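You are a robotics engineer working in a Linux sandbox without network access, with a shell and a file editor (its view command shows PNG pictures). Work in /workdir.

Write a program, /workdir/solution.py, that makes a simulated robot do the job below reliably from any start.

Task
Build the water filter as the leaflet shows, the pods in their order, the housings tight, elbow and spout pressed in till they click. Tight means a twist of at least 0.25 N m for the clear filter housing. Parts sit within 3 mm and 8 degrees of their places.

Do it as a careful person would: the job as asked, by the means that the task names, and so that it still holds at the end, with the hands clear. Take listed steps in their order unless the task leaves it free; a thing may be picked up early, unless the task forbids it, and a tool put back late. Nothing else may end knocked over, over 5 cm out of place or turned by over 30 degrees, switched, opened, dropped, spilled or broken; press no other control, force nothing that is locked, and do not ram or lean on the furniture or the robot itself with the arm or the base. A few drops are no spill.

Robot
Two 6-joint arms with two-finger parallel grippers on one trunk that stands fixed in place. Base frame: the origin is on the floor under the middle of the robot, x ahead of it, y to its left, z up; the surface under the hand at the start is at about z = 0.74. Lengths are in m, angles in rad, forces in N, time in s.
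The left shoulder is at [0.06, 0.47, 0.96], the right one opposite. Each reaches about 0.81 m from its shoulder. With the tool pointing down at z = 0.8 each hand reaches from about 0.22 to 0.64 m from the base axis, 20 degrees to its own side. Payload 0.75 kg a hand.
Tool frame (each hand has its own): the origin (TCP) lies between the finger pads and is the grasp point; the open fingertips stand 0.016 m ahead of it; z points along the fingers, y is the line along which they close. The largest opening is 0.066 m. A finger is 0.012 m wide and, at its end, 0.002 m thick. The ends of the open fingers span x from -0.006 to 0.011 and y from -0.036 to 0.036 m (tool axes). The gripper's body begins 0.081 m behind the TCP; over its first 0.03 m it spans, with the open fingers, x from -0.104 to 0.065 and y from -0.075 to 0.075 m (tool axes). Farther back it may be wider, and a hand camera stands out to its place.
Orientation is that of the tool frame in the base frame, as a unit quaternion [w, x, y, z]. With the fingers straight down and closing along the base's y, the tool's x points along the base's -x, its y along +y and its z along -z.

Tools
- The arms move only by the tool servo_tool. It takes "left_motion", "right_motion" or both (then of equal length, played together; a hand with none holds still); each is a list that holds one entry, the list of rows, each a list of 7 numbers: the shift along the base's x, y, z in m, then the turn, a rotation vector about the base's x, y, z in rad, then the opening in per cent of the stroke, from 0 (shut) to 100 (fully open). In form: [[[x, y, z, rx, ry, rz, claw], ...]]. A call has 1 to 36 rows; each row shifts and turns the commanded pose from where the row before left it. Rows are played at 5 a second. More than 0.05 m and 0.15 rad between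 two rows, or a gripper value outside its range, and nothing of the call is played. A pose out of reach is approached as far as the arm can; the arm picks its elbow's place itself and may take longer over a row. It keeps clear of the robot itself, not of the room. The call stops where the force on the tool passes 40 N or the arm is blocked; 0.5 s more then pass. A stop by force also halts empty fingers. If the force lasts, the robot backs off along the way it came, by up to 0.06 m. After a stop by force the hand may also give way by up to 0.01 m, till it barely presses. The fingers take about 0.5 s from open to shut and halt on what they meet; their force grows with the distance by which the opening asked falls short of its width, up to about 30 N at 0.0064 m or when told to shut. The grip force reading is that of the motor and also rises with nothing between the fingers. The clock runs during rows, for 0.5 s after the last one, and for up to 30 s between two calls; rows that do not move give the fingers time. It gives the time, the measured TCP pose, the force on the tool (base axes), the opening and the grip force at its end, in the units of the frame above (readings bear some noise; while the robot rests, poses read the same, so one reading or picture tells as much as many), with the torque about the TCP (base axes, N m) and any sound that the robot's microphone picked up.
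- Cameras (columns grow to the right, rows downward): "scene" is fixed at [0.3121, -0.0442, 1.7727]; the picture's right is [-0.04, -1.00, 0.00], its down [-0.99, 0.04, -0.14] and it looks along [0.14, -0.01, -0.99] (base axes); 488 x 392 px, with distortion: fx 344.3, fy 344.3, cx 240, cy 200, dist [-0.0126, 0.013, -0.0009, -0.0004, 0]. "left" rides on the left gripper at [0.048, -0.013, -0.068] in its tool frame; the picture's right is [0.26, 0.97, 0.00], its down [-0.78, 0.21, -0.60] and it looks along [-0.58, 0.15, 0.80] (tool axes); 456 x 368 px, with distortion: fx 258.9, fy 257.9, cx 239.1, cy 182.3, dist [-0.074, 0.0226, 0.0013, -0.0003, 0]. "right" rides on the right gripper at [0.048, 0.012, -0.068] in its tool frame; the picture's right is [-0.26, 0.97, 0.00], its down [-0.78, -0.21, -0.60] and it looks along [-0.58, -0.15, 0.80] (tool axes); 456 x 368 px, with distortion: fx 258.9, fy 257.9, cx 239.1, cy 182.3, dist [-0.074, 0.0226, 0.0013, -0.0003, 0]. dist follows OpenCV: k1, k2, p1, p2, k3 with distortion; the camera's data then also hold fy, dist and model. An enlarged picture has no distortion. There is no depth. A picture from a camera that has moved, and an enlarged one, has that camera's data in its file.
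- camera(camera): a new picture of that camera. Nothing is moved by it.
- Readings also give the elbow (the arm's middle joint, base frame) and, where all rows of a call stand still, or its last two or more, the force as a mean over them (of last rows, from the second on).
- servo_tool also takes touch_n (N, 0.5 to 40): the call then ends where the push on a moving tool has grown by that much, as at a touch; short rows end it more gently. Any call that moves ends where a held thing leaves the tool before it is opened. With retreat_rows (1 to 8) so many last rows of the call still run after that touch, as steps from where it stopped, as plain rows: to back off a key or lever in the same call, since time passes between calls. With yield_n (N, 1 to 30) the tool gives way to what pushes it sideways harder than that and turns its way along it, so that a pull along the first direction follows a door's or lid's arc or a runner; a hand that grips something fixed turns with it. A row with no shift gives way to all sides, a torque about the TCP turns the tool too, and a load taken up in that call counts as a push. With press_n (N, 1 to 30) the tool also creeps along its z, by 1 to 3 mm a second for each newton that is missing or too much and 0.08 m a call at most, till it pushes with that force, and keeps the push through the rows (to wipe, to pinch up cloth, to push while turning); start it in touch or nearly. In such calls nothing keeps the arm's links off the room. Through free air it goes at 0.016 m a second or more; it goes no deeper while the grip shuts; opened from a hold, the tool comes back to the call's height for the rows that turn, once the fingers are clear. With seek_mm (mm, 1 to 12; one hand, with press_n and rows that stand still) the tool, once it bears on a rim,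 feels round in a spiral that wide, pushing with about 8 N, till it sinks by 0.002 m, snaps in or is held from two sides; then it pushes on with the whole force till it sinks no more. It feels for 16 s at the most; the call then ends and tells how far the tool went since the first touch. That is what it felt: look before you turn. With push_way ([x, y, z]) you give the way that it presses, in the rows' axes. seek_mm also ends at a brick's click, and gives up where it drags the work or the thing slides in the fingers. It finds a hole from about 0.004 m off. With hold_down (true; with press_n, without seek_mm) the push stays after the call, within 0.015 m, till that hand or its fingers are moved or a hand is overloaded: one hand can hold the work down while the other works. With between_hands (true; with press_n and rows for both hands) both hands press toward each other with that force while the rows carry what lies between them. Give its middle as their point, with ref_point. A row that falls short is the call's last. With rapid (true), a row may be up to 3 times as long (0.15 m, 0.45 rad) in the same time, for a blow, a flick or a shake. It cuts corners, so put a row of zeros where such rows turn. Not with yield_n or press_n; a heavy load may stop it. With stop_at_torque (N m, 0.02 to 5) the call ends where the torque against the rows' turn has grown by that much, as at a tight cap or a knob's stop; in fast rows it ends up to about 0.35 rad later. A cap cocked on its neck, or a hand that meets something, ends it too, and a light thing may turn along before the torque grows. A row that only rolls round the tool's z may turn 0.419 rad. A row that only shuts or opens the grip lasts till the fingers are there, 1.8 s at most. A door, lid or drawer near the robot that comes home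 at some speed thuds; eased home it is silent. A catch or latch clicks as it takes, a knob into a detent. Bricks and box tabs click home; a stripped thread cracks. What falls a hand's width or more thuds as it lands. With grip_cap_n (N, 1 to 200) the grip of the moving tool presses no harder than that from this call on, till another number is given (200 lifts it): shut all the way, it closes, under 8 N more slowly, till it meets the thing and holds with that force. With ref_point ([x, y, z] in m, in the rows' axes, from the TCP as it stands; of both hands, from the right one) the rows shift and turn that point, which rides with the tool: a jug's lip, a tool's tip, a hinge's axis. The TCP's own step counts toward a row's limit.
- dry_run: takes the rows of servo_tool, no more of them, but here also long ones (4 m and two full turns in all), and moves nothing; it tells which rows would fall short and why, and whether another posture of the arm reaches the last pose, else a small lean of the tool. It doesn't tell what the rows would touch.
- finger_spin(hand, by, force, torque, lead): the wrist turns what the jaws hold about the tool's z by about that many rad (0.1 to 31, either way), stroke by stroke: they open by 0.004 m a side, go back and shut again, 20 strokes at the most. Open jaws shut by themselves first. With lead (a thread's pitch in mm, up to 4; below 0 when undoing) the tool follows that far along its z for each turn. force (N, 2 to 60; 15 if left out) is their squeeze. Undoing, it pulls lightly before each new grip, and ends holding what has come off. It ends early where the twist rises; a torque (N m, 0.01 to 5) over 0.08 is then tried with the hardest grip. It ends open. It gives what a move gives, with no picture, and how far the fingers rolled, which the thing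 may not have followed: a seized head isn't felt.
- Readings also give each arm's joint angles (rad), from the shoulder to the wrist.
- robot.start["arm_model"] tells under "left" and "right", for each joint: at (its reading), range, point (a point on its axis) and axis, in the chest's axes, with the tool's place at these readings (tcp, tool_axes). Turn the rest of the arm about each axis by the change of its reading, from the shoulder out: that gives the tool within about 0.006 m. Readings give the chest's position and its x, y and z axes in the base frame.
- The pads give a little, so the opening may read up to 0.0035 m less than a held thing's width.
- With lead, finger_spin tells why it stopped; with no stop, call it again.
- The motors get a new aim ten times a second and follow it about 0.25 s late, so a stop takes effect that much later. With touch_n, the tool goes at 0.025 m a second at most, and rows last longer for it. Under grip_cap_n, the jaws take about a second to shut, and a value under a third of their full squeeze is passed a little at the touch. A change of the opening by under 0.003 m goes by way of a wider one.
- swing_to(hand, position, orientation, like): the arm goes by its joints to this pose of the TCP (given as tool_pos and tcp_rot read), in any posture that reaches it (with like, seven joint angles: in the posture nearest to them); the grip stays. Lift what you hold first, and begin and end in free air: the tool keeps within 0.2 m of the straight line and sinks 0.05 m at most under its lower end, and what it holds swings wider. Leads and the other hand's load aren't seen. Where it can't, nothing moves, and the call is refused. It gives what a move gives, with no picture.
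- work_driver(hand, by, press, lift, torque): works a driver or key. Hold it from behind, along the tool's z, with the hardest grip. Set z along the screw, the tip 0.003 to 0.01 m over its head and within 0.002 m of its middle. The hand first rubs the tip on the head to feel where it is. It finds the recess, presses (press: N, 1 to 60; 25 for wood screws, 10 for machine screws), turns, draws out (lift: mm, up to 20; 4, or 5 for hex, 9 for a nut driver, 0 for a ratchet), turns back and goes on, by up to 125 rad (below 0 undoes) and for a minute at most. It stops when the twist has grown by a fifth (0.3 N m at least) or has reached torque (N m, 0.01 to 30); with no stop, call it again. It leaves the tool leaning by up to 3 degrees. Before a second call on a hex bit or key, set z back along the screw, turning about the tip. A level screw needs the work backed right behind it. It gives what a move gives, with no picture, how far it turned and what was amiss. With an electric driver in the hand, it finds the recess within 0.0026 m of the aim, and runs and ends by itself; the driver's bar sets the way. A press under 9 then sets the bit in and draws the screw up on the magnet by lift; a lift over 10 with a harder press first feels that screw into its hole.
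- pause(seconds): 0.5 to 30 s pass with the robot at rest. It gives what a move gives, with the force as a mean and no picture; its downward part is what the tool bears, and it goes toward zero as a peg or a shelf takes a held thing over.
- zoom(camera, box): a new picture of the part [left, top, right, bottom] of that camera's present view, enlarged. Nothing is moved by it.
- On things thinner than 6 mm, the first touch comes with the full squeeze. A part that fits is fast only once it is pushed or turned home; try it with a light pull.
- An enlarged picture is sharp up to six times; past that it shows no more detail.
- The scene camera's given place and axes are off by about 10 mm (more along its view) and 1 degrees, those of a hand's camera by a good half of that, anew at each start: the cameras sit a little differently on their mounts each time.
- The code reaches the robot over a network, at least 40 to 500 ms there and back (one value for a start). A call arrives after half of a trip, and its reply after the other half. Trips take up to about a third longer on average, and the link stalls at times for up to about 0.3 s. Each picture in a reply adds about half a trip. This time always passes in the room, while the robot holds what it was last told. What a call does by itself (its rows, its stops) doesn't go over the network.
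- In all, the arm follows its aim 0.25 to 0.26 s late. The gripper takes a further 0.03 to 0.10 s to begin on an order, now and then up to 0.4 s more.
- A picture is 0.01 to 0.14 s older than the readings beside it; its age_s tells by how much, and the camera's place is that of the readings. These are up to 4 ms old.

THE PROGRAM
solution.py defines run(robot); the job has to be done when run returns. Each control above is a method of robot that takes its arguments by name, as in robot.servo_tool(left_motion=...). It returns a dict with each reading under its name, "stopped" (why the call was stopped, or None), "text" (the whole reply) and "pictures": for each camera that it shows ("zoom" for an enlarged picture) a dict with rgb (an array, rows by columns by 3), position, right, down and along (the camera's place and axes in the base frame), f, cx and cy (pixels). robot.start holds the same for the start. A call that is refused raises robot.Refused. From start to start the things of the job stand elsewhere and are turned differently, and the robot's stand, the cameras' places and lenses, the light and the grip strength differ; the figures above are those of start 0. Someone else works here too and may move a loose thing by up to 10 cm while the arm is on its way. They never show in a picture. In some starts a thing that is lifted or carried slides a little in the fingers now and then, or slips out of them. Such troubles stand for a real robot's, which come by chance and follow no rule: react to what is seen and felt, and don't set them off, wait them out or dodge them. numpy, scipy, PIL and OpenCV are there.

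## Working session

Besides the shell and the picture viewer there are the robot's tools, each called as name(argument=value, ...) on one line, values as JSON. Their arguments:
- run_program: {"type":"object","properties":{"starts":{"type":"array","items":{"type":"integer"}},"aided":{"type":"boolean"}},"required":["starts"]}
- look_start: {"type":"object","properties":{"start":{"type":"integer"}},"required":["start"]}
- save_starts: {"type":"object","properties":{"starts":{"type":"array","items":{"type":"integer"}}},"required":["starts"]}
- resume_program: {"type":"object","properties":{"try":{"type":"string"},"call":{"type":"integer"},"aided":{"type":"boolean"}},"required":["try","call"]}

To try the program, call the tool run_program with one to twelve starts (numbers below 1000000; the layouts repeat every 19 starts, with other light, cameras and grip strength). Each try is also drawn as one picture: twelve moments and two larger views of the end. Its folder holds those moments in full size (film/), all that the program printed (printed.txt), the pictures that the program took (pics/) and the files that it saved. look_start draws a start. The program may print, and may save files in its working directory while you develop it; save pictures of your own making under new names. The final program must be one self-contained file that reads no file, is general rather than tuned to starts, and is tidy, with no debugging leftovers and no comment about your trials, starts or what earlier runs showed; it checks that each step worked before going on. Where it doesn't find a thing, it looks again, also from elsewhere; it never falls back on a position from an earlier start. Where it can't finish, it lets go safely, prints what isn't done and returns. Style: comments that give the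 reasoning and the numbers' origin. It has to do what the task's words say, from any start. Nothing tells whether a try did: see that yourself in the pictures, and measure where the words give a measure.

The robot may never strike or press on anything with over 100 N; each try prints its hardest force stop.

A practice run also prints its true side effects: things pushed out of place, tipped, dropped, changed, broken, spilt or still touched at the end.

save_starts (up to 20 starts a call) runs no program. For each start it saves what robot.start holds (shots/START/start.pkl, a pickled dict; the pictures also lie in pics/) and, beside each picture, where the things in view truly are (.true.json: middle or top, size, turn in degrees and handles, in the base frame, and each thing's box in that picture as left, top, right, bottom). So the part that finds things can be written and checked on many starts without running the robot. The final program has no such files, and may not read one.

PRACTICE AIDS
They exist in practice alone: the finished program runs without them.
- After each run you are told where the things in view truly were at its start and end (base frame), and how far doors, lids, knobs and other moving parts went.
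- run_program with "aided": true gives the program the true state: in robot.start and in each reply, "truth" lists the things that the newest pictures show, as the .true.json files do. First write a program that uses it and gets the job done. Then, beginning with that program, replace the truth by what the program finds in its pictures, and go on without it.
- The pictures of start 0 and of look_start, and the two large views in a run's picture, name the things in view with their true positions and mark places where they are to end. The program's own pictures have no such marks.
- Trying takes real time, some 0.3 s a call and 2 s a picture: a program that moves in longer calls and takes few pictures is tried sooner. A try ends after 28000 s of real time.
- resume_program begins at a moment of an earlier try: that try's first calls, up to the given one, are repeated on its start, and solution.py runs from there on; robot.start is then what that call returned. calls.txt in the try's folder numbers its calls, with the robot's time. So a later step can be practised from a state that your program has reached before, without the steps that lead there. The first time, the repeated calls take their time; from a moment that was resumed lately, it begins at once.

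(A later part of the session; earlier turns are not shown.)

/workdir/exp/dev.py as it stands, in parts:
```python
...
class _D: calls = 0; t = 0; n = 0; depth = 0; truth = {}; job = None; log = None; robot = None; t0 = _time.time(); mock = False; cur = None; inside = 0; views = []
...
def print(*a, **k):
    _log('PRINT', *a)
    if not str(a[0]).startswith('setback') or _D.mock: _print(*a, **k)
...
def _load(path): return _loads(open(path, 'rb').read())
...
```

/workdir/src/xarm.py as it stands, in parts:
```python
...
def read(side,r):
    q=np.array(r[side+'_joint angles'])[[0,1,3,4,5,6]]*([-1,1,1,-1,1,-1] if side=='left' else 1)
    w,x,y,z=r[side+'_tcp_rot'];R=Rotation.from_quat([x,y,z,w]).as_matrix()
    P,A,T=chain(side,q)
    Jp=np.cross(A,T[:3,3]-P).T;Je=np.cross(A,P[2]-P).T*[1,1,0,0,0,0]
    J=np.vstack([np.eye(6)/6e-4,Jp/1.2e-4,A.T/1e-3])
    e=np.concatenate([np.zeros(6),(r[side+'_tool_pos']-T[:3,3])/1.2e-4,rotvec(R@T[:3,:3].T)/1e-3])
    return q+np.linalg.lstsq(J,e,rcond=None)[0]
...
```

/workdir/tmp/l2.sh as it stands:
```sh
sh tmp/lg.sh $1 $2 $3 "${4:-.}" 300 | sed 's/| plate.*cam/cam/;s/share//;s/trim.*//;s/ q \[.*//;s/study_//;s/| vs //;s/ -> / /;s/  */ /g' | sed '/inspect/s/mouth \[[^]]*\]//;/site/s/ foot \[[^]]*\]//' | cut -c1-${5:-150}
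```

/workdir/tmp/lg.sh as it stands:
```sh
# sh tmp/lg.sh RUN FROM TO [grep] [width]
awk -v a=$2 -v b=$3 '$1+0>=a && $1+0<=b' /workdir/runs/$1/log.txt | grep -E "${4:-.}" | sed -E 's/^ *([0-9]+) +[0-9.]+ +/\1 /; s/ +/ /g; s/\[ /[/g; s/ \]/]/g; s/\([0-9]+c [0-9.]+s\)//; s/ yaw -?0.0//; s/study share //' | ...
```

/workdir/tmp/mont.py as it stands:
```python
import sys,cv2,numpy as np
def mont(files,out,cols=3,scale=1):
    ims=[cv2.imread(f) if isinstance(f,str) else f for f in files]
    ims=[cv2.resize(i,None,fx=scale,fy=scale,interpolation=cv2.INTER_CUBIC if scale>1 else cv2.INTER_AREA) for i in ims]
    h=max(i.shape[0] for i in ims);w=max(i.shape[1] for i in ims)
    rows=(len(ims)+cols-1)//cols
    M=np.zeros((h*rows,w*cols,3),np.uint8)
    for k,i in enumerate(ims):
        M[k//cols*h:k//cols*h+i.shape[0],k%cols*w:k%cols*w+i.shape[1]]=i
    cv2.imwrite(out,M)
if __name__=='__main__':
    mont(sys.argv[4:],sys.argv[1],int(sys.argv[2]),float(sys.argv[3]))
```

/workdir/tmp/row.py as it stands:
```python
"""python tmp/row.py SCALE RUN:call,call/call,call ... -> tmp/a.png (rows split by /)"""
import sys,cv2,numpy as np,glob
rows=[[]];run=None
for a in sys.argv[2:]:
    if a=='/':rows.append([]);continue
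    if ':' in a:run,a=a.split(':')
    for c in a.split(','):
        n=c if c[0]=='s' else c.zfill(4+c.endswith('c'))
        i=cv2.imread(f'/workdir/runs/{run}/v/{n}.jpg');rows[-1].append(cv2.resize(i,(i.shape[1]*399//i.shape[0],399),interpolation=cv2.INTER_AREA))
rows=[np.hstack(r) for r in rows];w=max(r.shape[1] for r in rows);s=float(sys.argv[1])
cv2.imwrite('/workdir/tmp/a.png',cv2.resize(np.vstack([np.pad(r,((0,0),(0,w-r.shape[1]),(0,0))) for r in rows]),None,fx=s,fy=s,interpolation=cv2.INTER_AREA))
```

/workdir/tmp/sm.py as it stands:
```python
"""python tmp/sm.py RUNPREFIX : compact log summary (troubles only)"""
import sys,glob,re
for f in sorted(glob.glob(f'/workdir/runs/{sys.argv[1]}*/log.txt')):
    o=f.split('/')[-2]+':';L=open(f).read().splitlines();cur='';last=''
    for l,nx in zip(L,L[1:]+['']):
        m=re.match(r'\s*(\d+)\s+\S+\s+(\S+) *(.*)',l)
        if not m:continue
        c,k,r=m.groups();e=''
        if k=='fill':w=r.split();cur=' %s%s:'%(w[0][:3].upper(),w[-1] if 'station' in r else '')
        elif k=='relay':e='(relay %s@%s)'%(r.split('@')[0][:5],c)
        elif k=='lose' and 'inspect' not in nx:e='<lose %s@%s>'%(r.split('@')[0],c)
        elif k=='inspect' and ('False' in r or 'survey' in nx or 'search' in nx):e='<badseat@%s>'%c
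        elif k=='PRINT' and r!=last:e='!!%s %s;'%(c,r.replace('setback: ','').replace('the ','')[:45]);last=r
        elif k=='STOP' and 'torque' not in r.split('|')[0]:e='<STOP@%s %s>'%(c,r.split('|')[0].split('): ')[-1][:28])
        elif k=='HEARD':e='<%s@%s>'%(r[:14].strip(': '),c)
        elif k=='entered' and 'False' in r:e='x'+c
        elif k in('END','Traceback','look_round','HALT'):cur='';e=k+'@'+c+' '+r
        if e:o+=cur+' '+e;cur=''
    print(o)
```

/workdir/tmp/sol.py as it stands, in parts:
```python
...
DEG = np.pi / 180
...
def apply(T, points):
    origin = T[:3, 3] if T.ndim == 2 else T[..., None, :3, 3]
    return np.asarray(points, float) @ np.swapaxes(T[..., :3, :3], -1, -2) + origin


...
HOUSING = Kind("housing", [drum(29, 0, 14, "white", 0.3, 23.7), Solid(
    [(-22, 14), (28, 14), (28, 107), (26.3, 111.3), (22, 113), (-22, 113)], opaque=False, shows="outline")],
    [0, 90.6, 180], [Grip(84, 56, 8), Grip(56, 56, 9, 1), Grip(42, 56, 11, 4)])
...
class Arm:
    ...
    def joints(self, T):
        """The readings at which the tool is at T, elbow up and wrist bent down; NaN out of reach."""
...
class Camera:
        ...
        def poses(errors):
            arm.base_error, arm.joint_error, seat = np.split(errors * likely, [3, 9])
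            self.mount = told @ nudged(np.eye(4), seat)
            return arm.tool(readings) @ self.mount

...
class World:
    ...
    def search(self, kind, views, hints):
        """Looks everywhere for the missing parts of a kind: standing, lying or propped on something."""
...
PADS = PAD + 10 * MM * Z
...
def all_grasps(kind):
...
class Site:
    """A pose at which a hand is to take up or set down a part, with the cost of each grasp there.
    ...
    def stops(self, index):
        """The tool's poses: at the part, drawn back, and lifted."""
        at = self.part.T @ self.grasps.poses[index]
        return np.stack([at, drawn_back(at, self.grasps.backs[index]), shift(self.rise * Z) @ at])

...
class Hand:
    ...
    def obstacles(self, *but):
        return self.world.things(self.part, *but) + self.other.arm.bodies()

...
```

run_program(starts=[39,40,42,43,44,45,46,47,48,51])

```text
start 39: the program ran to its end; ended at 507 s after 342 calls; force stops 0; side effects: none; picture: runs/030_start39/film.png
truly, at the start (base frame, m): red sealing ring middle [0.34, 0.17, 0.762], turned -90.0 degrees; steel core tube middle [0.48, -0.265, 0.809], turned -90.0 degrees; blue end cap middle [0.631, -0.157, 0.758], turned -14.0 degrees; red sealing ring middle [0.34, 0.08, 0.762], turned -90.0 degrees; steel core tube middle [0.533, -0.265, 0.809], turned -90.0 degrees; blue end cap middle [0.648, 0.119, 0.748], turned -74.0 degrees; red sealing ring middle [0.34, -0.01, 0.762], turned -90.0 degrees; steel core tube middle [0.586, -0.265, 0.809], turned -90.0 degrees; blue end cap middle [0.404, 0.101, 0.76], turned 18.0 degrees; white cartridge middle [0.683, -0.291, 0.78], turned -111.0 degrees; black cartridge middle [0.654, -0.096, 0.78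], turned -83.0 degrees; orange mineral pod middle [0.369, -0.245, 0.762], turned -179.0 degrees; green mineral pod middle [0.479, 0.185, 0.762], turned 73.0 degrees; yellow mineral pod middle [0.305, -0.209, 0.762], turned -165.0 degrees; purple mineral pod middle [0.27, -0.099, 0.75], turned -134.0 degrees; clear filter housing middle [0.679, 0.2, 0.796], turned 129.0 degrees
truly, at the end (base frame, m): red sealing ring middle [0.548, 0.06, 0.784], turned -167.0 degrees; steel core tube middle [0.548, 0.06, 0.833], turned 24.0 degrees; blue end cap middle [0.632, -0.157, 0.758], turned -14.0 degrees; red sealing ring middle [0.548, -0.03, 0.784], turned -77.0 degrees; steel core tube middle [0.652, -0.034, 0.753], turned -43.0 degrees; blue end cap middle [0.419, -0.11, 0.76], turned -120.0 degrees; red sealing ring middle [0.548, -0.119, 0.784], turned -90.0 degrees; steel core tube middle [0.548, -0.03, 0.833], turned -7.0 degrees; blue end cap middle [0.404, 0.101, 0.76], turned 18.0 degrees; white cartridge middle [0.683, -0.291, 0.78], turned -111.0 degrees; black cartridge middle [0.654, -0.096, 0.78], turned -83.0 degrees; orange mineral pod middle [0.369, -0.245, 0.762], turned -179.0 degrees; green mineral pod middle [0.479, 0.185, 0.762], turned 73.0 degrees; yellow mineral pod middle [0.305, -0.209, 0.762], turned -165.0 degrees; purple mineral pod middle [0.27, -0.099, 0.75], turned -134.0 degrees; clear filter housing middle [0.679, 0.2, 0.796], turned 129.0 degrees
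not done: tube at station 3, white cartridge at station 1, black cartridge at station 2, orange pod at station 3, green pod at station 3, yellow pod at station 3, purple pod at station 3, cap at station 1, cap at station 2, cap at station 3, housing at station 2, housing at station 1, housing at station 3, elbow, spout

start 40: the program ran to its end; ended at 2026 s after 1202 calls; force stops 0; side effects: none; picture: runs/030_start40/film.png
truly, at the start (base frame, m): red sealing ring middle [0.34, 0.17, 0.762], turned -90.0 degrees; steel core tube middle [0.48, -0.265, 0.809], turned -90.0 degrees; blue end cap middle [0.411, 0.146, 0.76], turned 134.0 degrees; red sealing ring middle [0.34, 0.08, 0.762], turned -90.0 degrees; steel core tube middle [0.533, -0.265, 0.809], turned -90.0 degrees; blue end cap middle [0.589, 0.182, 0.76], turned -12.0 degrees; red sealing ring middle [0.34, -0.01, 0.762], turned -90.0 degrees; steel core tube middle [0.586, -0.265, 0.809], turned -90.0 degrees; blue end cap middle [0.419, -0.117, 0.76], turned -139.0 degrees; white cartridge middle [0.683, -0.258, 0.759], turned 92.0 degrees; black cartridge middle [0.691, -0.173, 0.76], turned 90.0 degrees; orange mineral pod middle [0.278, -0.189, 0.757], turned 35.0 degrees; green mineral pod middle [0.278, -0.094, 0.757], turned 102.0 degrees; yellow mineral pod middle [0.361, -0.237, 0.762], turned 42.0 degrees; purple mineral pod middle [0.432, -0.261, 0.762], turned -9.0 degrees; clear filter housing middle [0.471, 0.247, 0.808], turned 1.0 degrees
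truly, at the end (base frame, m): red sealing ring middle [0.549, 0.059, 0.784], turned -133.0 degrees; blue end cap middle [0.548, -0.03, 0.884], turned 115.0 degrees; red sealing ring middle [0.548, -0.031, 0.784], turned -76.0 degrees; blue end cap middle [0.548, 0.059, 0.884], turned -43.0 degrees; red sealing ring middle [0.548, -0.121, 0.784], turned -81.0 degrees; blue end cap middle [0.548, -0.121, 0.883], turned -148.0 degrees; white cartridge middle [0.548, 0.059, 0.836], turned 160.0 degrees; black cartridge middle [0.547, -0.03, 0.836], turned -137.0 degrees; orange mineral pod middle [0.548, -0.121, 0.806], turned -135.0 degrees; green mineral pod middle [0.548, -0.12, 0.826], turned -67.0 degrees; yellow mineral pod middle [0.548, -0.121, 0.846], turned 91.0 degrees; purple mineral pod middle [0.548, -0.121, 0.865], turned 46.0 degrees; clear filter housing middle [0.549, -0.031, 0.843], turned 57.0 degrees; clear filter housing middle [0.549, 0.059, 0.843], turned -108.0 degrees; clear filter housing middle [0.548, -0.121, 0.843], turned 23.0 degrees; green inlet elbow middle [0.54, 0.121, 0.784], turned -90.0 degrees

start 42: the program ran to its end; ended at 2124 s after 1240 calls; force stops 0; side effects: none; picture: runs/030_start42/film.png
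truly, at the start (base frame, m): red sealing ring middle [0.39, 0.12, 0.762], turned -90.0 degrees; steel core tube middle [0.53, -0.315, 0.809], turned -90.0 degrees; blue end cap middle [0.318, 0.151, 0.748], turned 11.0 degrees; red sealing ring middle [0.39, 0.03, 0.762], turned -90.0 degrees; steel core tube middle [0.583, -0.315, 0.809], turned -90.0 degrees; blue end cap middle [0.321, -0.018, 0.754], turned -92.0 degrees; red sealing ring middle [0.39, -0.06, 0.762], turned -90.0 degrees; steel core tube middle [0.636, -0.315, 0.809], turned -90.0 degrees; blue end cap middle [0.41, -0.222, 0.76], turned 108.0 degrees; white cartridge middle [0.716, -0.362, 0.78], turned 136.0 degrees; black cartridge middle [0.492, -0.132, 0.792], turned 113.0 degrees; orange mineral pod middle [0.357, -0.159, 0.762], turned 35.0 degrees; green mineral pod middle [0.32, -0.237, 0.755], turned -51.0 degrees; yellow mineral pod middle [0.376, -0.362, 0.762], turned 56.0 degrees; purple mineral pod middle [0.722, -0.301, 0.75], turned -95.0 degrees; clear filter housing middle [0.737, 0.15, 0.802], turned 167.0 degrees
truly, at the end (base frame, m): red sealing ring middle [0.597, 0.01, 0.784], turned -120.0 degrees; blue end cap middle [0.597, 0.011, 0.884], turned -58.0 degrees; red sealing ring middle [0.597, -0.079, 0.784], turned -107.0 degrees; blue end cap middle [0.596, -0.079, 0.884], turned 147.0 degrees; red sealing ring middle [0.598, -0.169, 0.784], turned -87.0 degrees; blue end cap middle [0.596, -0.17, 0.883], turned 142.0 degrees; white cartridge middle [0.597, 0.011, 0.836], turned -170.0 degrees; black cartridge middle [0.596, -0.079, 0.836], turned 136.0 degrees; orange mineral pod middle [0.597, -0.169, 0.806], turned 67.0 degrees; green mineral pod middle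 [0.597, -0.169, 0.826], turned 139.0 degrees; yellow mineral pod middle [0.597, -0.17, 0.846], turned 131.0 degrees; purple mineral pod middle [0.596, -0.17, 0.865], turned -83.0 degrees; clear filter housing middle [0.598, -0.17, 0.843], turned -167.0 degrees; clear filter housing middle [0.597, 0.01, 0.843], turned -169.0 degrees; clear filter housing middle [0.597, -0.08, 0.843], turned 177.0 degrees; green inlet elbow middle [0.589, 0.072, 0.784], turned -89.0 degrees

start 43: the program ran to its end; ended at 2035 s after 1219 calls; force stops 0; side effects: none; picture: runs/030_start43/film.png
truly, at the start (base frame, m): red sealing ring middle [0.39, 0.17, 0.762], turned -90.0 degrees; steel core tube middle [0.53, -0.265, 0.809], turned -90.0 degrees; blue end cap middle [0.59, 0.261, 0.76], turned -114.0 degrees; red sealing ring middle [0.39, 0.08, 0.762], turned -90.0 degrees; steel core tube middle [0.583, -0.265, 0.809], turned -90.0 degrees; blue end cap middle [0.427, -0.197, 0.76], turned -170.0 degrees; red sealing ring middle [0.39, -0.01, 0.762], turned -90.0 degrees; steel core tube middle [0.636, -0.265, 0.809], turned -90.0 degrees; blue end cap middle [0.414, 0.253, 0.76], turned -26.0 degrees; white cartridge middle [0.379, -0.311, 0.792], turned -110.0 degrees; black cartridge middle [0.462, -0.064, 0.792], turned 61.0 degrees; orange mineral pod middle [0.319, -0.098, 0.75], turned 170.0 degrees; green mineral pod middle [0.457, -0.136, 0.762], turned 116.0 degrees; yellow mineral pod middle [0.457, -0.269, 0.762], turned -4.0 degrees; purple mineral pod middle [0.33, -0.242, 0.758], turned -148.0 degrees; clear filter housing middle [0.743, 0.282, 0.769], turned -88.0 degrees
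truly, at the end (base frame, m): red sealing ring middle [0.599, 0.059, 0.784], turned -133.0 degrees; blue end cap middle [0.599, -0.03, 0.884], turned -70.0 degrees; red sealing ring middle [0.599, -0.031, 0.784], turned -66.0 degrees; blue end cap middle [0.599, -0.12, 0.883], turned 143.0 degrees; red sealing ring middle [0.598, -0.12, 0.784], turned -91.0 degrees; blue end cap middle [0.599, 0.06, 0.884], turned -111.0 degrees; white cartridge middle [0.599, 0.06, 0.836], turned 7.0 degrees; black cartridge middle [0.599, -0.03, 0.836], turned -18.0 degrees; orange mineral pod middle [0.599, -0.12, 0.806], turned -160.0 degrees; green mineral pod middle [0.599, -0.12, 0.826], turned 78.0 degrees; yellow mineral pod middle [0.599, -0.12, 0.846], turned 69.0 degrees; purple mineral pod middle [0.599, -0.12, 0.865], turned 38.0 degrees; clear filter housing middle [0.598, 0.059, 0.843], turned -83.0 degrees; clear filter housing middle [0.598, -0.121, 0.843], turned -131.0 degrees; clear filter housing middle [0.598, -0.031, 0.843], turned -2.0 degrees; green inlet elbow middle [0.59, 0.121, 0.784], turned -90.0 degrees

start 44: the program ran to its end; ended at 1826 s after 1188 calls; force stops 0; side effects: none; picture: runs/030_start44/film.png
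truly, at the start (base frame, m): red sealing ring middle [0.34, 0.17, 0.762], turned -90.0 degrees; steel core tube middle [0.48, -0.265, 0.809], turned -90.0 degrees; blue end cap middle [0.417, 0.186, 0.76], turned -64.0 degrees; red sealing ring middle [0.34, 0.08, 0.762], turned -90.0 degrees; steel core tube middle [0.533, -0.265, 0.809], turned -90.0 degrees; blue end cap middle [0.64, 0.069, 0.754], turned 120.0 degrees; red sealing ring middle [0.34, -0.01, 0.762], turned -90.0 degrees; steel core tube middle [0.586, -0.265, 0.809], turned -90.0 degrees; blue end cap middle [0.675, -0.135, 0.748], turned 55.0 degrees; white cartridge middle [0.669, -0.067, 0.78], turned 144.0 degrees; black cartridge middle [0.349, -0.317, 0.792], turned -134.0 degrees; orange mineral pod middle [0.372, -0.229, 0.762], turned -122.0 degrees; green mineral pod middle [0.281, -0.195, 0.758], turned 7.0 degrees; yellow mineral pod middle [0.635, -0.245, 0.758], turned -175.0 degrees; purple mineral pod middle [0.429, -0.012, 0.762], turned 120.0 degrees; clear filter housing middle [0.498, 0.246, 0.808], turned 160.0 degrees
truly, at the end (base frame, m): red sealing ring middle [0.549, 0.06, 0.784], turned -127.0 degrees; blue end cap middle [0.55, 0.06, 0.884], turned -141.0 degrees; red sealing ring middle [0.549, -0.029, 0.784], turned -77.0 degrees; blue end cap middle [0.551, -0.03, 0.884], turned 53.0 degrees; red sealing ring middle [0.55, -0.119, 0.784], turned -90.0 degrees; blue end cap middle [0.551, -0.119, 0.883], turned 58.0 degrees; white cartridge middle [0.551, 0.06, 0.836], turned 137.0 degrees; black cartridge middle [0.551, -0.029, 0.836], turned 149.0 degrees; orange mineral pod middle [0.55, -0.119, 0.806], turned -174.0 degrees; green mineral pod middle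 [0.55, -0.118, 0.826], turned -102.0 degrees; yellow mineral pod middle [0.551, -0.118, 0.846], turned -109.0 degrees; purple mineral pod middle [0.55, -0.119, 0.865], turned 116.0 degrees; clear filter housing middle [0.55, -0.03, 0.843], turned -172.0 degrees; clear filter housing middle [0.55, -0.12, 0.843], turned 125.0 degrees; clear filter housing middle [0.55, 0.06, 0.843], turned 20.0 degrees; green inlet elbow middle [0.541, 0.122, 0.784], turned -90.0 degrees

start 45: the program ran to its end; ended at 1985 s after 1277 calls; force stops 0; side effects: none; picture: runs/030_start45/film.png
truly, at the start (base frame, m): red sealing ring middle [0.34, 0.17, 0.762], turned -90.0 degrees; steel core tube middle [0.48, -0.265, 0.809], turned -90.0 degrees; blue end cap middle [0.643, 0.032, 0.754], turned 119.0 degrees; red sealing ring middle [0.34, 0.08, 0.762], turned -90.0 degrees; steel core tube middle [0.533, -0.265, 0.809], turned -90.0 degrees; blue end cap middle [0.272, -0.136, 0.748], turned 146.0 degrees; red sealing ring middle [0.34, -0.01, 0.762], turned -90.0 degrees; steel core tube middle [0.586, -0.265, 0.809], turned -90.0 degrees; blue end cap middle [0.519, 0.271, 0.76], turned 98.0 degrees; white cartridge middle [0.647, -0.238, 0.78], turned 102.0 degrees; black cartridge middle [0.402, -0.184, 0.792], turned 127.0 degrees; orange mineral pod middle [0.442, -0.113, 0.762], turned -113.0 degrees; green mineral pod middle [0.464, -0.026, 0.762], turned -100.0 degrees; yellow mineral pod middle [0.3, -0.306, 0.762], turned 117.0 degrees; purple mineral pod middle [0.428, 0.109, 0.762], turned 135.0 degrees; clear filter housing middle [0.663, 0.152, 0.796], turned 101.0 degrees
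truly, at the end (base frame, m): red sealing ring middle [0.549, 0.058, 0.784], turned -133.0 degrees; blue end cap middle [0.548, -0.031, 0.884], turned 66.0 degrees; red sealing ring middle [0.549, -0.031, 0.784], turned -67.0 degrees; blue end cap middle [0.548, -0.12, 0.883], turned 14.0 degrees; red sealing ring middle [0.548, -0.121, 0.784], turned -81.0 degrees; blue end cap middle [0.549, 0.059, 0.884], turned -157.0 degrees; white cartridge middle [0.548, 0.06, 0.836], turned 158.0 degrees; black cartridge middle [0.548, -0.031, 0.836], turned 101.0 degrees; orange mineral pod middle [0.547, -0.12, 0.806], turned -152.0 degrees; green mineral pod middle [0.548, -0.12, 0.826], turned -80.0 degrees; yellow mineral pod middle [0.548, -0.119, 0.846], turned 45.0 degrees; purple mineral pod middle [0.548, -0.121, 0.865], turned 122.0 degrees; clear filter housing middle [0.548, -0.121, 0.843], turned 34.0 degrees; clear filter housing middle [0.548, -0.031, 0.843], turned -95.0 degrees; clear filter housing middle [0.549, 0.059, 0.843], turned 165.0 degrees; green inlet elbow middle [0.54, 0.121, 0.784], turned -91.0 degrees

start 46: the program ran to its end; ended at 1886 s after 1251 calls; force stops 0; side effects: none; picture: runs/030_start46/film.png
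truly, at the start (base frame, m): red sealing ring middle [0.34, 0.17, 0.762], turned -90.0 degrees; steel core tube middle [0.48, -0.265, 0.809], turned -90.0 degrees; blue end cap middle [0.429, 0.075, 0.76], turned -178.0 degrees; red sealing ring middle [0.34, 0.08, 0.762], turned -90.0 degrees; steel core tube middle [0.533, -0.265, 0.809], turned -90.0 degrees; blue end cap middle [0.588, 0.204, 0.76], turned 52.0 degrees; red sealing ring middle [0.34, -0.01, 0.762], turned -90.0 degrees; steel core tube middle [0.586, -0.265, 0.809], turned -90.0 degrees; blue end cap middle [0.679, -0.186, 0.748], turned -106.0 degrees; white cartridge middle [0.303, -0.315, 0.792], turned 121.0 degrees; black cartridge middle [0.646, -0.085, 0.78], turned 67.0 degrees; orange mineral pod middle [0.439, -0.132, 0.762], turned 93.0 degrees; green mineral pod middle [0.281, -0.084, 0.758], turned -98.0 degrees; yellow mineral pod middle [0.27, -0.204, 0.756], turned 74.0 degrees; purple mineral pod middle [0.415, -0.214, 0.762], turned 65.0 degrees; clear filter housing middle [0.701, 0.12, 0.796], turned -95.0 degrees
truly, at the end (base frame, m): red sealing ring middle [0.548, 0.06, 0.784], turned -143.0 degrees; blue end cap middle [0.548, -0.03, 0.884], turned 160.0 degrees; red sealing ring middle [0.549, -0.03, 0.784], turned -108.0 degrees; blue end cap middle [0.548, 0.061, 0.884], turned 113.0 degrees; red sealing ring middle [0.548, -0.12, 0.784], turned -81.0 degrees; blue end cap middle [0.547, -0.119, 0.883], turned -102.0 degrees; white cartridge middle [0.549, 0.06, 0.836], turned 15.0 degrees; black cartridge middle [0.547, -0.03, 0.836], turned 69.0 degrees; orange mineral pod middle [0.547, -0.119, 0.806], turned 54.0 degrees; green mineral pod middle [0.547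, -0.119, 0.826], turned 149.0 degrees; yellow mineral pod middle [0.547, -0.119, 0.846], turned -41.0 degrees; purple mineral pod middle [0.547, -0.119, 0.865], turned 113.0 degrees; clear filter housing middle [0.548, 0.06, 0.843], turned 171.0 degrees; clear filter housing middle [0.548, -0.12, 0.843], turned -179.0 degrees; clear filter housing middle [0.548, -0.03, 0.843], turned 169.0 degrees; green inlet elbow middle [0.54, 0.122, 0.784], turned -90.0 degrees

start 47: the program ran to its end; ended at 2051 s after 1207 calls; force stops 0; side effects: none; picture: runs/030_start47/film.png
truly, at the start (base frame, m): red sealing ring middle [0.34, 0.17, 0.762], turned -90.0 degrees; steel core tube middle [0.48, -0.265, 0.809], turned -90.0 degrees; blue end cap middle [0.368, 0.273, 0.76], turned -134.0 degrees; red sealing ring middle [0.34, 0.08, 0.762], turned -90.0 degrees; steel core tube middle [0.533, -0.265, 0.809], turned -90.0 degrees; blue end cap middle [0.632, 0.115, 0.757], turned -118.0 degrees; red sealing ring middle [0.34, -0.01, 0.762], turned -90.0 degrees; steel core tube middle [0.586, -0.265, 0.809], turned -90.0 degrees; blue end cap middle [0.669, -0.294, 0.748], turned -69.0 degrees; white cartridge middle [0.56, 0.191, 0.792], turned 0.0 degrees; black cartridge middle [0.676, 0.044, 0.78], turned 108.0 degrees; orange mineral pod middle [0.294, -0.242, 0.762], turned 83.0 degrees; green mineral pod middle [0.271, -0.335, 0.756], turned 136.0 degrees; yellow mineral pod middle [0.386, -0.251, 0.762], turned 46.0 degrees; purple mineral pod middle [0.424, -0.165, 0.762], turned -177.0 degrees; clear filter housing middle [0.52, 0.28, 0.808], turned -79.0 degrees
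truly, at the end (base frame, m): red sealing ring middle [0.549, 0.06, 0.784], turned -127.0 degrees; blue end cap middle [0.551, 0.06, 0.884], turned 160.0 degrees; red sealing ring middle [0.549, -0.029, 0.784], turned -77.0 degrees; blue end cap middle [0.55, -0.029, 0.884], turned -102.0 degrees; red sealing ring middle [0.55, -0.12, 0.784], turned -82.0 degrees; blue end cap middle [0.551, -0.119, 0.883], turned -42.0 degrees; white cartridge middle [0.55, 0.06, 0.836], turned -74.0 degrees; black cartridge middle [0.55, -0.029, 0.836], turned 123.0 degrees; orange mineral pod middle [0.55, -0.12, 0.806], turned 13.0 degrees; green mineral pod middle [0.551, -0.119, 0.826], turned 9.0 degrees; yellow mineral pod middle [0.551, -0.119, 0.846], turned 2.0 degrees; purple mineral pod middle [0.551, -0.119, 0.865], turned 153.0 degrees; clear filter housing middle [0.549, 0.06, 0.843], turned -132.0 degrees; clear filter housing middle [0.549, -0.12, 0.843], turned -143.0 degrees; clear filter housing middle [0.549, -0.03, 0.843], turned 167.0 degrees; green inlet elbow middle [0.54, 0.122, 0.784], turned -90.0 degrees

start 48: the program ran to its end; ended at 1987 s after 1195 calls; force stops 0; side effects: none; picture: runs/030_start48/film.png
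truly, at the start (base frame, m): red sealing ring middle [0.34, 0.17, 0.762], turned -90.0 degrees; steel core tube middle [0.48, -0.265, 0.809], turned -90.0 degrees; blue end cap middle [0.27, 0.112, 0.748], turned -94.0 degrees; red sealing ring middle [0.34, 0.08, 0.762], turned -90.0 degrees; steel core tube middle [0.533, -0.265, 0.809], turned -90.0 degrees; blue end cap middle [0.415, 0.061, 0.76], turned -49.0 degrees; red sealing ring middle [0.34, -0.01, 0.762], turned -90.0 degrees; steel core tube middle [0.586, -0.265, 0.809], turned -90.0 degrees; blue end cap middle [0.361, -0.078, 0.76], turned 61.0 degrees; white cartridge middle [0.646, 0.031, 0.78], turned 178.0 degrees; black cartridge middle [0.292, -0.202, 0.792], turned 84.0 degrees; orange mineral pod middle [0.656, -0.245, 0.75], turned -177.0 degrees; green mineral pod middle [0.279, -0.118, 0.757], turned -43.0 degrees; yellow mineral pod middle [0.37, -0.189, 0.762], turned 51.0 degrees; purple mineral pod middle [0.442, -0.12, 0.762], turned 12.0 degrees; clear filter housing middle [0.619, 0.216, 0.808], turned 123.0 degrees
truly, at the end (base frame, m): red sealing ring middle [0.548, 0.058, 0.784], turned -138.0 degrees; blue end cap middle [0.548, 0.059, 0.884], turned 53.0 degrees; red sealing ring middle [0.548, -0.031, 0.784], turned -78.0 degrees; blue end cap middle [0.548, -0.031, 0.884], turned -78.0 degrees; red sealing ring middle [0.548, -0.121, 0.784], turned -77.0 degrees; blue end cap middle [0.548, -0.122, 0.883], turned 24.0 degrees; white cartridge middle [0.548, 0.059, 0.836], turned -158.0 degrees; black cartridge middle [0.548, -0.031, 0.836], turned 1.0 degrees; orange mineral pod middle [0.548, -0.121, 0.806], turned -161.0 degrees; green mineral pod middle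 [0.548, -0.122, 0.826], turned -158.0 degrees; yellow mineral pod middle [0.548, -0.122, 0.846], turned 10.0 degrees; purple mineral pod middle [0.548, -0.122, 0.865], turned 7.0 degrees; clear filter housing middle [0.549, -0.031, 0.843], turned 44.0 degrees; clear filter housing middle [0.549, 0.059, 0.843], turned 125.0 degrees; clear filter housing middle [0.548, -0.121, 0.843], turned -96.0 degrees; green inlet elbow middle [0.54, 0.121, 0.784], turned -89.0 degrees

start 51: the program ran to its end; ended at 1739 s after 998 calls; force stops 0; side effects: none; picture: runs/030_start51/film.png
truly, at the start (base frame, m): red sealing ring middle [0.34, 0.17, 0.762], turned -90.0 degrees; steel core tube middle [0.48, -0.265, 0.809], turned -90.0 degrees; blue end cap middle [0.637, -0.132, 0.755], turned 74.0 degrees; red sealing ring middle [0.34, 0.08, 0.762], turned -90.0 degrees; steel core tube middle [0.533, -0.265, 0.809], turned -90.0 degrees; blue end cap middle [0.267, 0.069, 0.748], turned -70.0 degrees; red sealing ring middle [0.34, -0.01, 0.762], turned -90.0 degrees; steel core tube middle [0.586, -0.265, 0.809], turned -90.0 degrees; blue end cap middle [0.351, -0.296, 0.76], turned 22.0 degrees; white cartridge middle [0.691, -0.289, 0.759], turned 83.0 degrees; black cartridge middle [0.678, -0.059, 0.78], turned 155.0 degrees; orange mineral pod middle [0.275, -0.195, 0.756], turned 3.0 degrees; green mineral pod middle [0.27, -0.028, 0.755], turned -84.0 degrees; yellow mineral pod middle [0.418, -0.271, 0.762], turned 49.0 degrees; purple mineral pod middle [0.36, -0.132, 0.762], turned 47.0 degrees; clear filter housing middle [0.606, 0.271, 0.808], turned -89.0 degrees
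truly, at the end (base frame, m): blue end cap middle [0.547, -0.031, 0.884], turned 21.0 degrees; red sealing ring middle [0.548, -0.031, 0.784], turned -77.0 degrees; blue end cap middle [0.548, 0.059, 0.884], turned 67.0 degrees; red sealing ring middle [0.547, -0.12, 0.784], turned -88.0 degrees; blue end cap middle [0.547, -0.121, 0.883], turned 76.0 degrees; white cartridge middle [0.547, 0.06, 0.836], turned -105.0 degrees; black cartridge middle [0.547, -0.031, 0.836], turned 104.0 degrees; orange mineral pod middle [0.548, -0.12, 0.806], turned -171.0 degrees; green mineral pod middle [0.548, -0.12, 0.826], turned 101.0 degrees; yellow mineral pod middle [0.548, -0.12, 0.846], turned 111.0 degrees; purple mineral pod middle [0.546, -0.121, 0.865], turned 65.0 degrees; clear filter housing middle [0.548, 0.059, 0.843], turned -115.0 degrees; clear filter housing middle [0.548, -0.031, 0.843], turned -162.0 degrees; clear filter housing middle [0.701, 0.051, 0.796], turned 84.0 degrees; green inlet elbow middle [0.411, -0.335, 0.78], turned -90.0 degrees; chrome spout middle [0.555, -0.337, 0.833], turned 90.0 degrees
not done: housing at station 3, elbow, spout
```

```bash
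cd /workdir
python tmp/sm.py 030 | cut -c1-600; grep -h END runs/030_*/log.txt
```

```text
030_start39: (relay cap@64) <lose cap@79> TUB2: <badseat@272> TUB3: !!330 no tube is within reach; TUB3: !!342 not done: tube at station 3, white cartridge ; END@342 5 seats; real 1146s cpu 146s
030_start40: WHI1: <lose white cartridge@283> !!283 white cartridge is not where it was; WHI1: <badseat@287> HOU3: (relay housi@933) <lose housing@947> ELB: (relay elbow@1054) <lose elbow@1071> <snap@1130> SPO: <snap@1195> END@1202 20 seats; real 5727s cpu 305s
030_start42: TUB1: x205 HOU3: (relay housi@962) <lose housing@979> ELB: (relay elbow@1089) <lose elbow@1108> <snap@1171> SPO: <snap@1232> END@1240 20 seats; real 6392s cpu 285s
030_start43: CAP2: (relay cap@527) <lose cap@541> HOU1: (relay housi@751) <lose housing@767> HOU3: (relay housi@934) <lose housing@949> ELB: (relay elbow@1061) <lose elbow@1077> <snap@1147> SPO: <snap@1212> END@1219 20 seats; real 5963s cpu 296s
030_start44: (relay cap@65) <lose cap@83> <lose housing@88> HOU3: (relay housi@906) <lose housing@924> ELB: (relay elbow@1022) <lose elbow@1038> x1081 <snap@1121> SPO: <snap@1180> END@1188 20 seats; real 5521s cpu 311s
030_start45: <lose cap@67> (relay cap@110) !!114 out of reach; (relay cap@119) <lose cap@135> HOU1: (relay housi@776) <lose housing@795> HOU3: (relay housi@959) <lose housing@975> ELB: (relay elbow@1071) <lose elbow@1089> x1132 <snap@1169> SPO: x1210 <snap@1247> <pop@1262> <snap@1269> END@1277 20 seats; real 5683s cpu 346s
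030_start46: RIN2: <badseat@133> HOU1: !!818 housing is not as it was taken; <lose housing@827> HOU1: <badseat@831> (relay housi@843) <lose housing@862> ELB: (relay elbow@1108) <lose elbow@1124> <snap@1183> SPO: <snap@1244> END@1251 20 seats; real 5636s cpu 292s
030_start47: (relay black@64) <lose black cartridge@82> HOU3: (relay housi@898) <lose housing@914> ELB: (relay elbow@1018) <lose elbow@1038> x1079 <snap@1143> SPO: <snap@1199> END@1207 20 seats; real 5872s cpu 305s
030_start48: (relay white@64) <lose white cartridge@81> CAP1: <badseat@568> <badseat@575> CAP3: <badseat@678> <badseat@685> ELB: (relay elbow@1044) <lose elbow@1061> <snap@1134> SPO: <snap@1187> END@1195 20 seats; real 5759s cpu 285s
030_start51: RIN1: x92 !!93 ring cannot be put there as it is held; <lose ring@103> RIN1: <badseat@107> x145 <lose ring@155> RIN1: <badseat@159> !!183 ring is not as it was taken; <lose ring@191> RIN1: <badseat@195> HOU3: !!986 no housing is within reach; HOU3: !!998 not done: housing at station 3, elbow, spout; END@998 17 seats; real 4577s cpu 255s
 342  489.4 END 5 seats; real 1146s cpu 146s
1202 2025.5 END 20 seats; real 5727s cpu 305s
1240 2123.0 END 20 seats; real 6392s cpu 285s
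1219 2033.6 END 20 seats; real 5963s cpu 296s
1188 1825.8 END 20 seats; real 5521s cpu 311s
1277 1984.8 END 20 seats; real 5683s cpu 346s
1251 1885.3 END 20 seats; real 5636s cpu 292s
1207 2049.8 END 20 seats; real 5872s cpu 305s
1195 1986.1 END 20 seats; real 5759s cpu 285s
 998 1723.7 END 17 seats; real 4577s cpu 255s
```

```bash
cd /workdir; sh tmp/l2.sh 030_start39 238 292 . 150 | grep -v "travel\|access"
```

```text
241 settle off [-0.1 0.2 1.] 0.3deg 
242 sees True [0.77] | tube d[0. 0.4 0.1] r0.0 tilt 0.0 
243 advance off [-0.7 0.1 -0.8] 0.5deg F [-6.1 -3.2 0.7] 
244 grip w 8.6 
246 load True [0.8] | tube d[-0.8 -0.1 -0.2] r0.5 tilt 0.2 
247 insert R tube at station 2 0.000
249 site [0.71 0.78] | tube d[0.1 -0.2 0.5] r0.7 tilt 1.0 cam [-1.2 -0. 0.3] mouth [-4. -1.2 17.8] 
253 settle off [-1.2 -0.4 -0.5] 0.1deg 
255 site [0.71 0.81] | tube d[-0.2 -0.1 -0.] r0.0 tilt 0.1 cam [-1.2 -0.4 0.2] mouth [-1.4 -0.2 6.5] 
257 settle off [-0.6 0.6 -1.9] 0.5deg 
259 site [0.7 0.81] | tube d[-0. -0. 0.1] r0.0 tilt 0.4 cam [-1.2 -0.5 0.1] mouth [-1.1 0.4 5.3] 
261 advance off [3.4 3.6 8.9] 1.2deg F [1.5 1.6 6.5] 
264 site [0.7 0.57] | tube d[0.1 -0.1 0.9] r2.9 tilt 3.2 cam [-1.2 -1. -0.1] mouth [4.9 1.9 -6.6] 
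264 entered True 
265 advance off [3.2 1.1 6.8] 0.9deg F [-8.4 -8. -0.2] 
265 release R base plate@[539. -51. 773.] t0
267 grip w 28.4 
269 lose tube@[542. -49. 840.] t1
272 inspect False [0.26] | tube d[-12. 0.2 -17.3] r16.9 tilt 17.6  foot [7. 3. -7.2] 
284 search ['tube@[643. -50. 748.] t99']
284 survey missing [] weak [] 
284 plan NO_MOVE False 
284 plan right c0.5 [tube@[579. -285. 809.] t0 c0.4 hd-40 tl30 q[0.5 0.8 1.2 -0.6 1.1 1.5]] [tube@[540. -50. 834.] t0 c0.1 hd40 tl30 q[0.7 0.9 0.9 -0.
284 pick R tube@[579. -285. 809.] t0 
284 reach_for R tube@[579. -285. 809.] t0 
288 settle off [1. 1.2 0.3] 0.1deg 
289 sees True [0.71] | tube d[0.3 0.3 -0.3] r0.1 tilt 0.1 
291 advance off [1.3 0.1 1.2] 0.4deg F [-5.5 -2.1 1.6] 
292 grip w 8.4 
```

```bash
cd /workdir; grep "access.*housing\|plan\|raking" runs/030_start51/log.txt | awk '$1<70 || $1>950' | cut -c1-150 | head -20
```

```text
  59   87.2 access -> housing@[611. 283. 809.] t0 ['without'] 0.0 (0c 0.2s)
  59   87.2 access -> housing@[359. 269. 809.] t0 ['without'] 0.3 (0c 0.1s)
  59   87.2 access -> housing@[705.  61. 796.] t55 ['without'] inf (0c 0.0s)
  59   87.2 raking -> NO_MOVE (0c 0.2s)
  59   87.2 raking -> NO_MOVE (0c 0.2s)
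  59   87.2 raking -> NO_MOVE (0c 0.2s)
  64  123.6 access -> housing@[610. 283. 809.] t0 [] 0.0 (0c 0.1s)
  64  123.6 access -> housing@[359. 269. 809.] t0 [] 0.3 (0c 0.1s)
  64  123.6 access -> housing@[704.  61. 796.] t55 [] inf (0c 0.0s)
  64  123.6 access -> housing@[610. 283. 809.] t0 ['without', 'added'] 0.0 (0c 0.1s)
  64  123.6 access -> housing@[359. 269. 809.] t0 ['without', 'added'] 0.3 (0c 0.1s)
  64  123.6 access -> housing@[704.  61. 796.] t55 ['without', 'added'] inf (0c 0.0s)
  64  123.6 access -> housing@[704.  61. 796.] t55 [] inf (0c 0.0s)
  64  123.6 access -> housing@[704.  61. 796.] t55 ['without'] inf (0c 0.0s)
  64  123.6 access -> housing@[704.  61. 796.] t55 [] inf (0c 0.0s)
  69  142.6  plan -> left c3.5 [ring@[342. 184. 762.] t0 c1.7 hd25 tl20 q[-1.   0.5  1.9  0.6  0.7 -1.8]] [ring@[551.  71. 789.] t0 c1.8 hd-40 tl20 q[
 986 1723.7  access -> housing@[704.  61. 796.] t55 [] inf (0c 0.0s)
 986 1723.7  plan -> NO_MOVE False (0c 2.0s)
 990 1723.7  access -> housing@[704.  61. 796.] t55 [] inf (0c 0.0s)
 990 1723.7  plan -> NO_MOVE False (0c 2.0s)
```

```bash
cd /workdir; python tmp/row.py 0.9 030_start39:0259,0264; cat > tmp/ent.py <<'E'
import glob,re,sys,numpy as np,collections
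D=collections.defaultdict(list)
for f in sorted(glob.glob(f'/workdir/runs/{sys.argv[1]}_start*/log.txt')):
    L=open(f).read().splitlines()
    for i,l in enumerate(L):
        if 'entered ->' in l:
            m=re.search(r'share \[(.*?)\] \| (.*?) d\[.*tilt (\S+).*mouth \[(.*?)\]',L[i-1])
            if not m:continue
            v=np.array(m[4].split(),float);a=re.search(r'off \[(.*?)\]',L[i-2]);a=np.array(a[1].split(),float) if a else np.zeros(3)
            D[m[2].split()[-1]].append((round(float(np.hypot(*v[:2])),1),float(v[2]),float(m[3]),float(m[1].split()[1]),float(a[2]),'T' if 'True' in l else 'F',f.split('start')[1][:-8]+'@'+l.split()[0]))
for k,v in D.items():
    v.sort();print(k,len(v),'median',v[len(v)//2][0],'q90',v[int(.9*len(v))][0],'stirred',sum(x[4]>4.5 for x in v));print('   ',*[' '.join(map(str,x))+' |' for x in v[-5:]])
E
python tmp/ent.py '0[23][09]'
```

```text
ring 65 median 0.6 q90 1.0 stirred 4
    1.0 -1.1 5.6 0.85 6.4 F 51@92 | 1.1 -6.9 1.5 0.65 1.0 T 48@122 | 1.2 -7.7 0.6 0.6 1.0 T 42@94 | 2.6 -3.7 7.4 0.7 4.6 T 46@126 | 7.7 3.1 1.2 0.84 11.1 F 51@145 |
tube 65 median 0.7 q90 4.2 stirred 4
    4.6 -8.0 3.2 0.58 -0.7 T 39@317 | 4.8 -8.8 3.7 0.6 -0.9 T 31@281 | 5.3 -6.6 3.2 0.57 8.9 T 39@264 | 5.5 -9.8 3.7 0.57 -2.3 T 31@248 | 9.5 -35.6 6.8 0.51 0.7 F 37@280 |
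cartridge 38 median 1.0 q90 2.4 stirred 0
    2.2 -10.0 0.3 0.76 -0.8 T 30@320 | 2.4 -11.2 0.3 0.78 -0.2 T 46@338 | 2.4 -10.8 0.4 0.78 -0.9 T 40@331 | 2.4 -10.0 0.2 0.75 -0.8 T 35@317 | 2.8 -12.2 0.6 0.82 -2.8 T 51@433 |
pod 77 median 0.9 q90 1.5 stirred 0
    1.7 -8.9 0.5 0.72 0.5 T 31@530 | 2.0 -9.4 0.2 0.72 -0.4 T 42@467 | 2.4 -7.9 0.2 0.71 1.2 T 31@491 | 2.5 -9.2 0.2 0.7 -0.2 T 47@405 | 2.9 -8.7 0.4 0.67 0.3 T 38@463 |
cap 58 median 0.9 q90 1.7 stirred 0
    1.8 -8.4 0.3 0.74 0.8 T 35@607 | 1.8 -6.9 0.6 0.71 1.7 T 43@583 | 1.9 -8.3 0.5 0.73 0.3 T 44@592 | 2.0 -8.7 0.2 0.71 0.1 T 48@636 | 2.0 -8.1 0.7 0.62 0.7 T 48@559 |
housing 53 median 0.5 q90 1.2 stirred 0
    1.3 -2.7 0.5 0.64 1.5 T 38@947 | 1.6 -2.9 0.3 0.67 1.7 T 47@956 | 1.7 -3.2 0.3 0.71 0.8 T 34@838 | 2.4 -3.7 0.3 0.57 1.4 T 37@973 | 2.5 -2.8 0.7 0.7 1.3 T 41@875 |
elbow 19 median 0.8 q90 2.4 stirred 8
    1.7 -8.9 1.2 0.61 0.5 T 47@1113 | 1.7 -1.2 4.3 0.53 6.7 F 34@958 | 1.9 -13.4 0.3 0.53 6.6 T 48@1108 | 2.4 -0.6 3.5 0.47 7.7 F 45@1132 | 6.8 -6.4 0.8 0.4 7.0 F 47@1079 |
spout 15 median 0.5 q90 1.2 stirred 4
    0.8 -9.7 0.9 0.73 -0.6 T 34@1032 | 0.9 -15.2 0.1 0.68 7.2 T 42@1215 | 0.9 -8.4 0.7 0.71 0.5 T 40@1179 | 1.2 -11.0 1.4 0.58 8.2 T 43@1189 | 4.1 1.3 1.3 0.7 10.1 F 45@1210 |
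```

View /workdir/tmp/a.png

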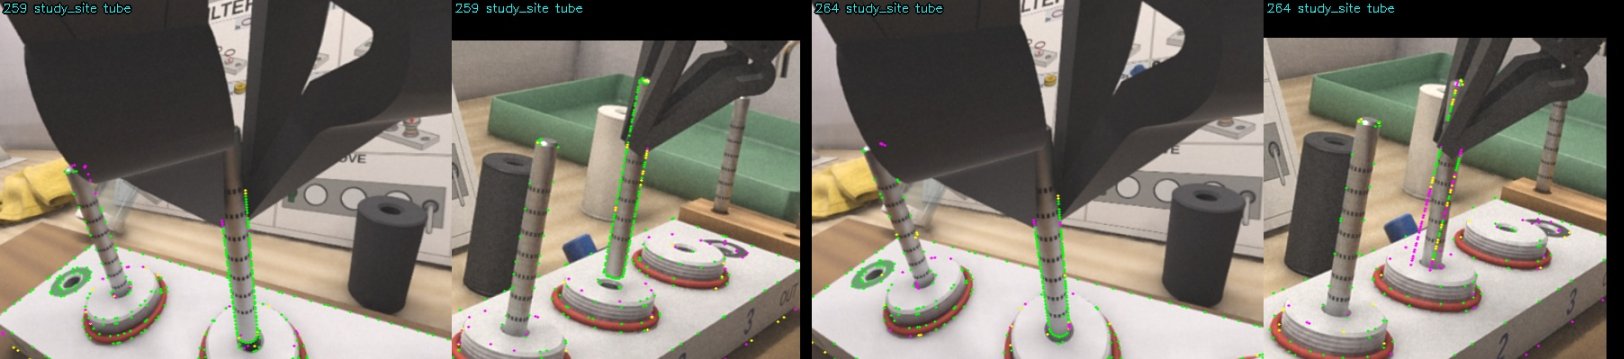

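```bash
cd /workdir; cat > tmp/t.py <<'E'
exec(open('/workdir/tmp/dl.py').read())
J=_load(sorted(glob.glob('runs/030_start51/ck_*'))[0]);W=J.world;_D.job=J
p=[p for p in W.parts if p.shape is HOUSING and p.tilt>.5][0]
print(p.T[:3,3]*1e3,p.T[:3,2]*100,[(a.base_error*1e3,a.joint_error*1e3) for a in W.arms],W.plate.T[:3,3]*1e3)
G=all_grasps(HOUSING)
for h in J.hands:
    s=Site(h,p,G,h.obstacles(p));T=s.stops(np.arange(len(G.poses)));q=h.arm.joints(T)
    ok=np.all((q>G.low)&(q<G.high),2);print(h.arm.side,s.rise,ok.sum(1),ok.all(0).sum(),np.isfinite(s.cost).sum(),np.isfinite(q[0,:,0]).sum())
    for k in np.flatnonzero(ok[0])[:14]:print(k,apply(G.poses[k],PADS)[2]*1e3//1,'hd %.0f tl %.0f up %.1f'%(np.arctan2(T[0,k,1,2],T[0,k,0,2])/DEG,np.arccos(-T[0,k,2,2])/DEG,T[0,k,2,0]),q[0,k],ok[:,k])
E
python tmp/t.py; python tmp/row.py 0.8 030_start51:s0059
```

```text
[658.7  59.4 762.9] [81.5  3.5 57.9] [(array([ 9.2, 22.5,  2. ]), array([ 10.7,  -3.1,  -0.1, -79.1,   6.4, -42.8])), (array([ 1.3, 16.2, -0.2]), array([  8.7,   6.1,   0.6, -49.2,   3.8,  59.1]))] [550.1 -19.2 781.7]
left 0.030000000000000002 [  0 240  24] 0 0 172
right 0.030000000000000002 [ 0 52  0] 0 0 0
```

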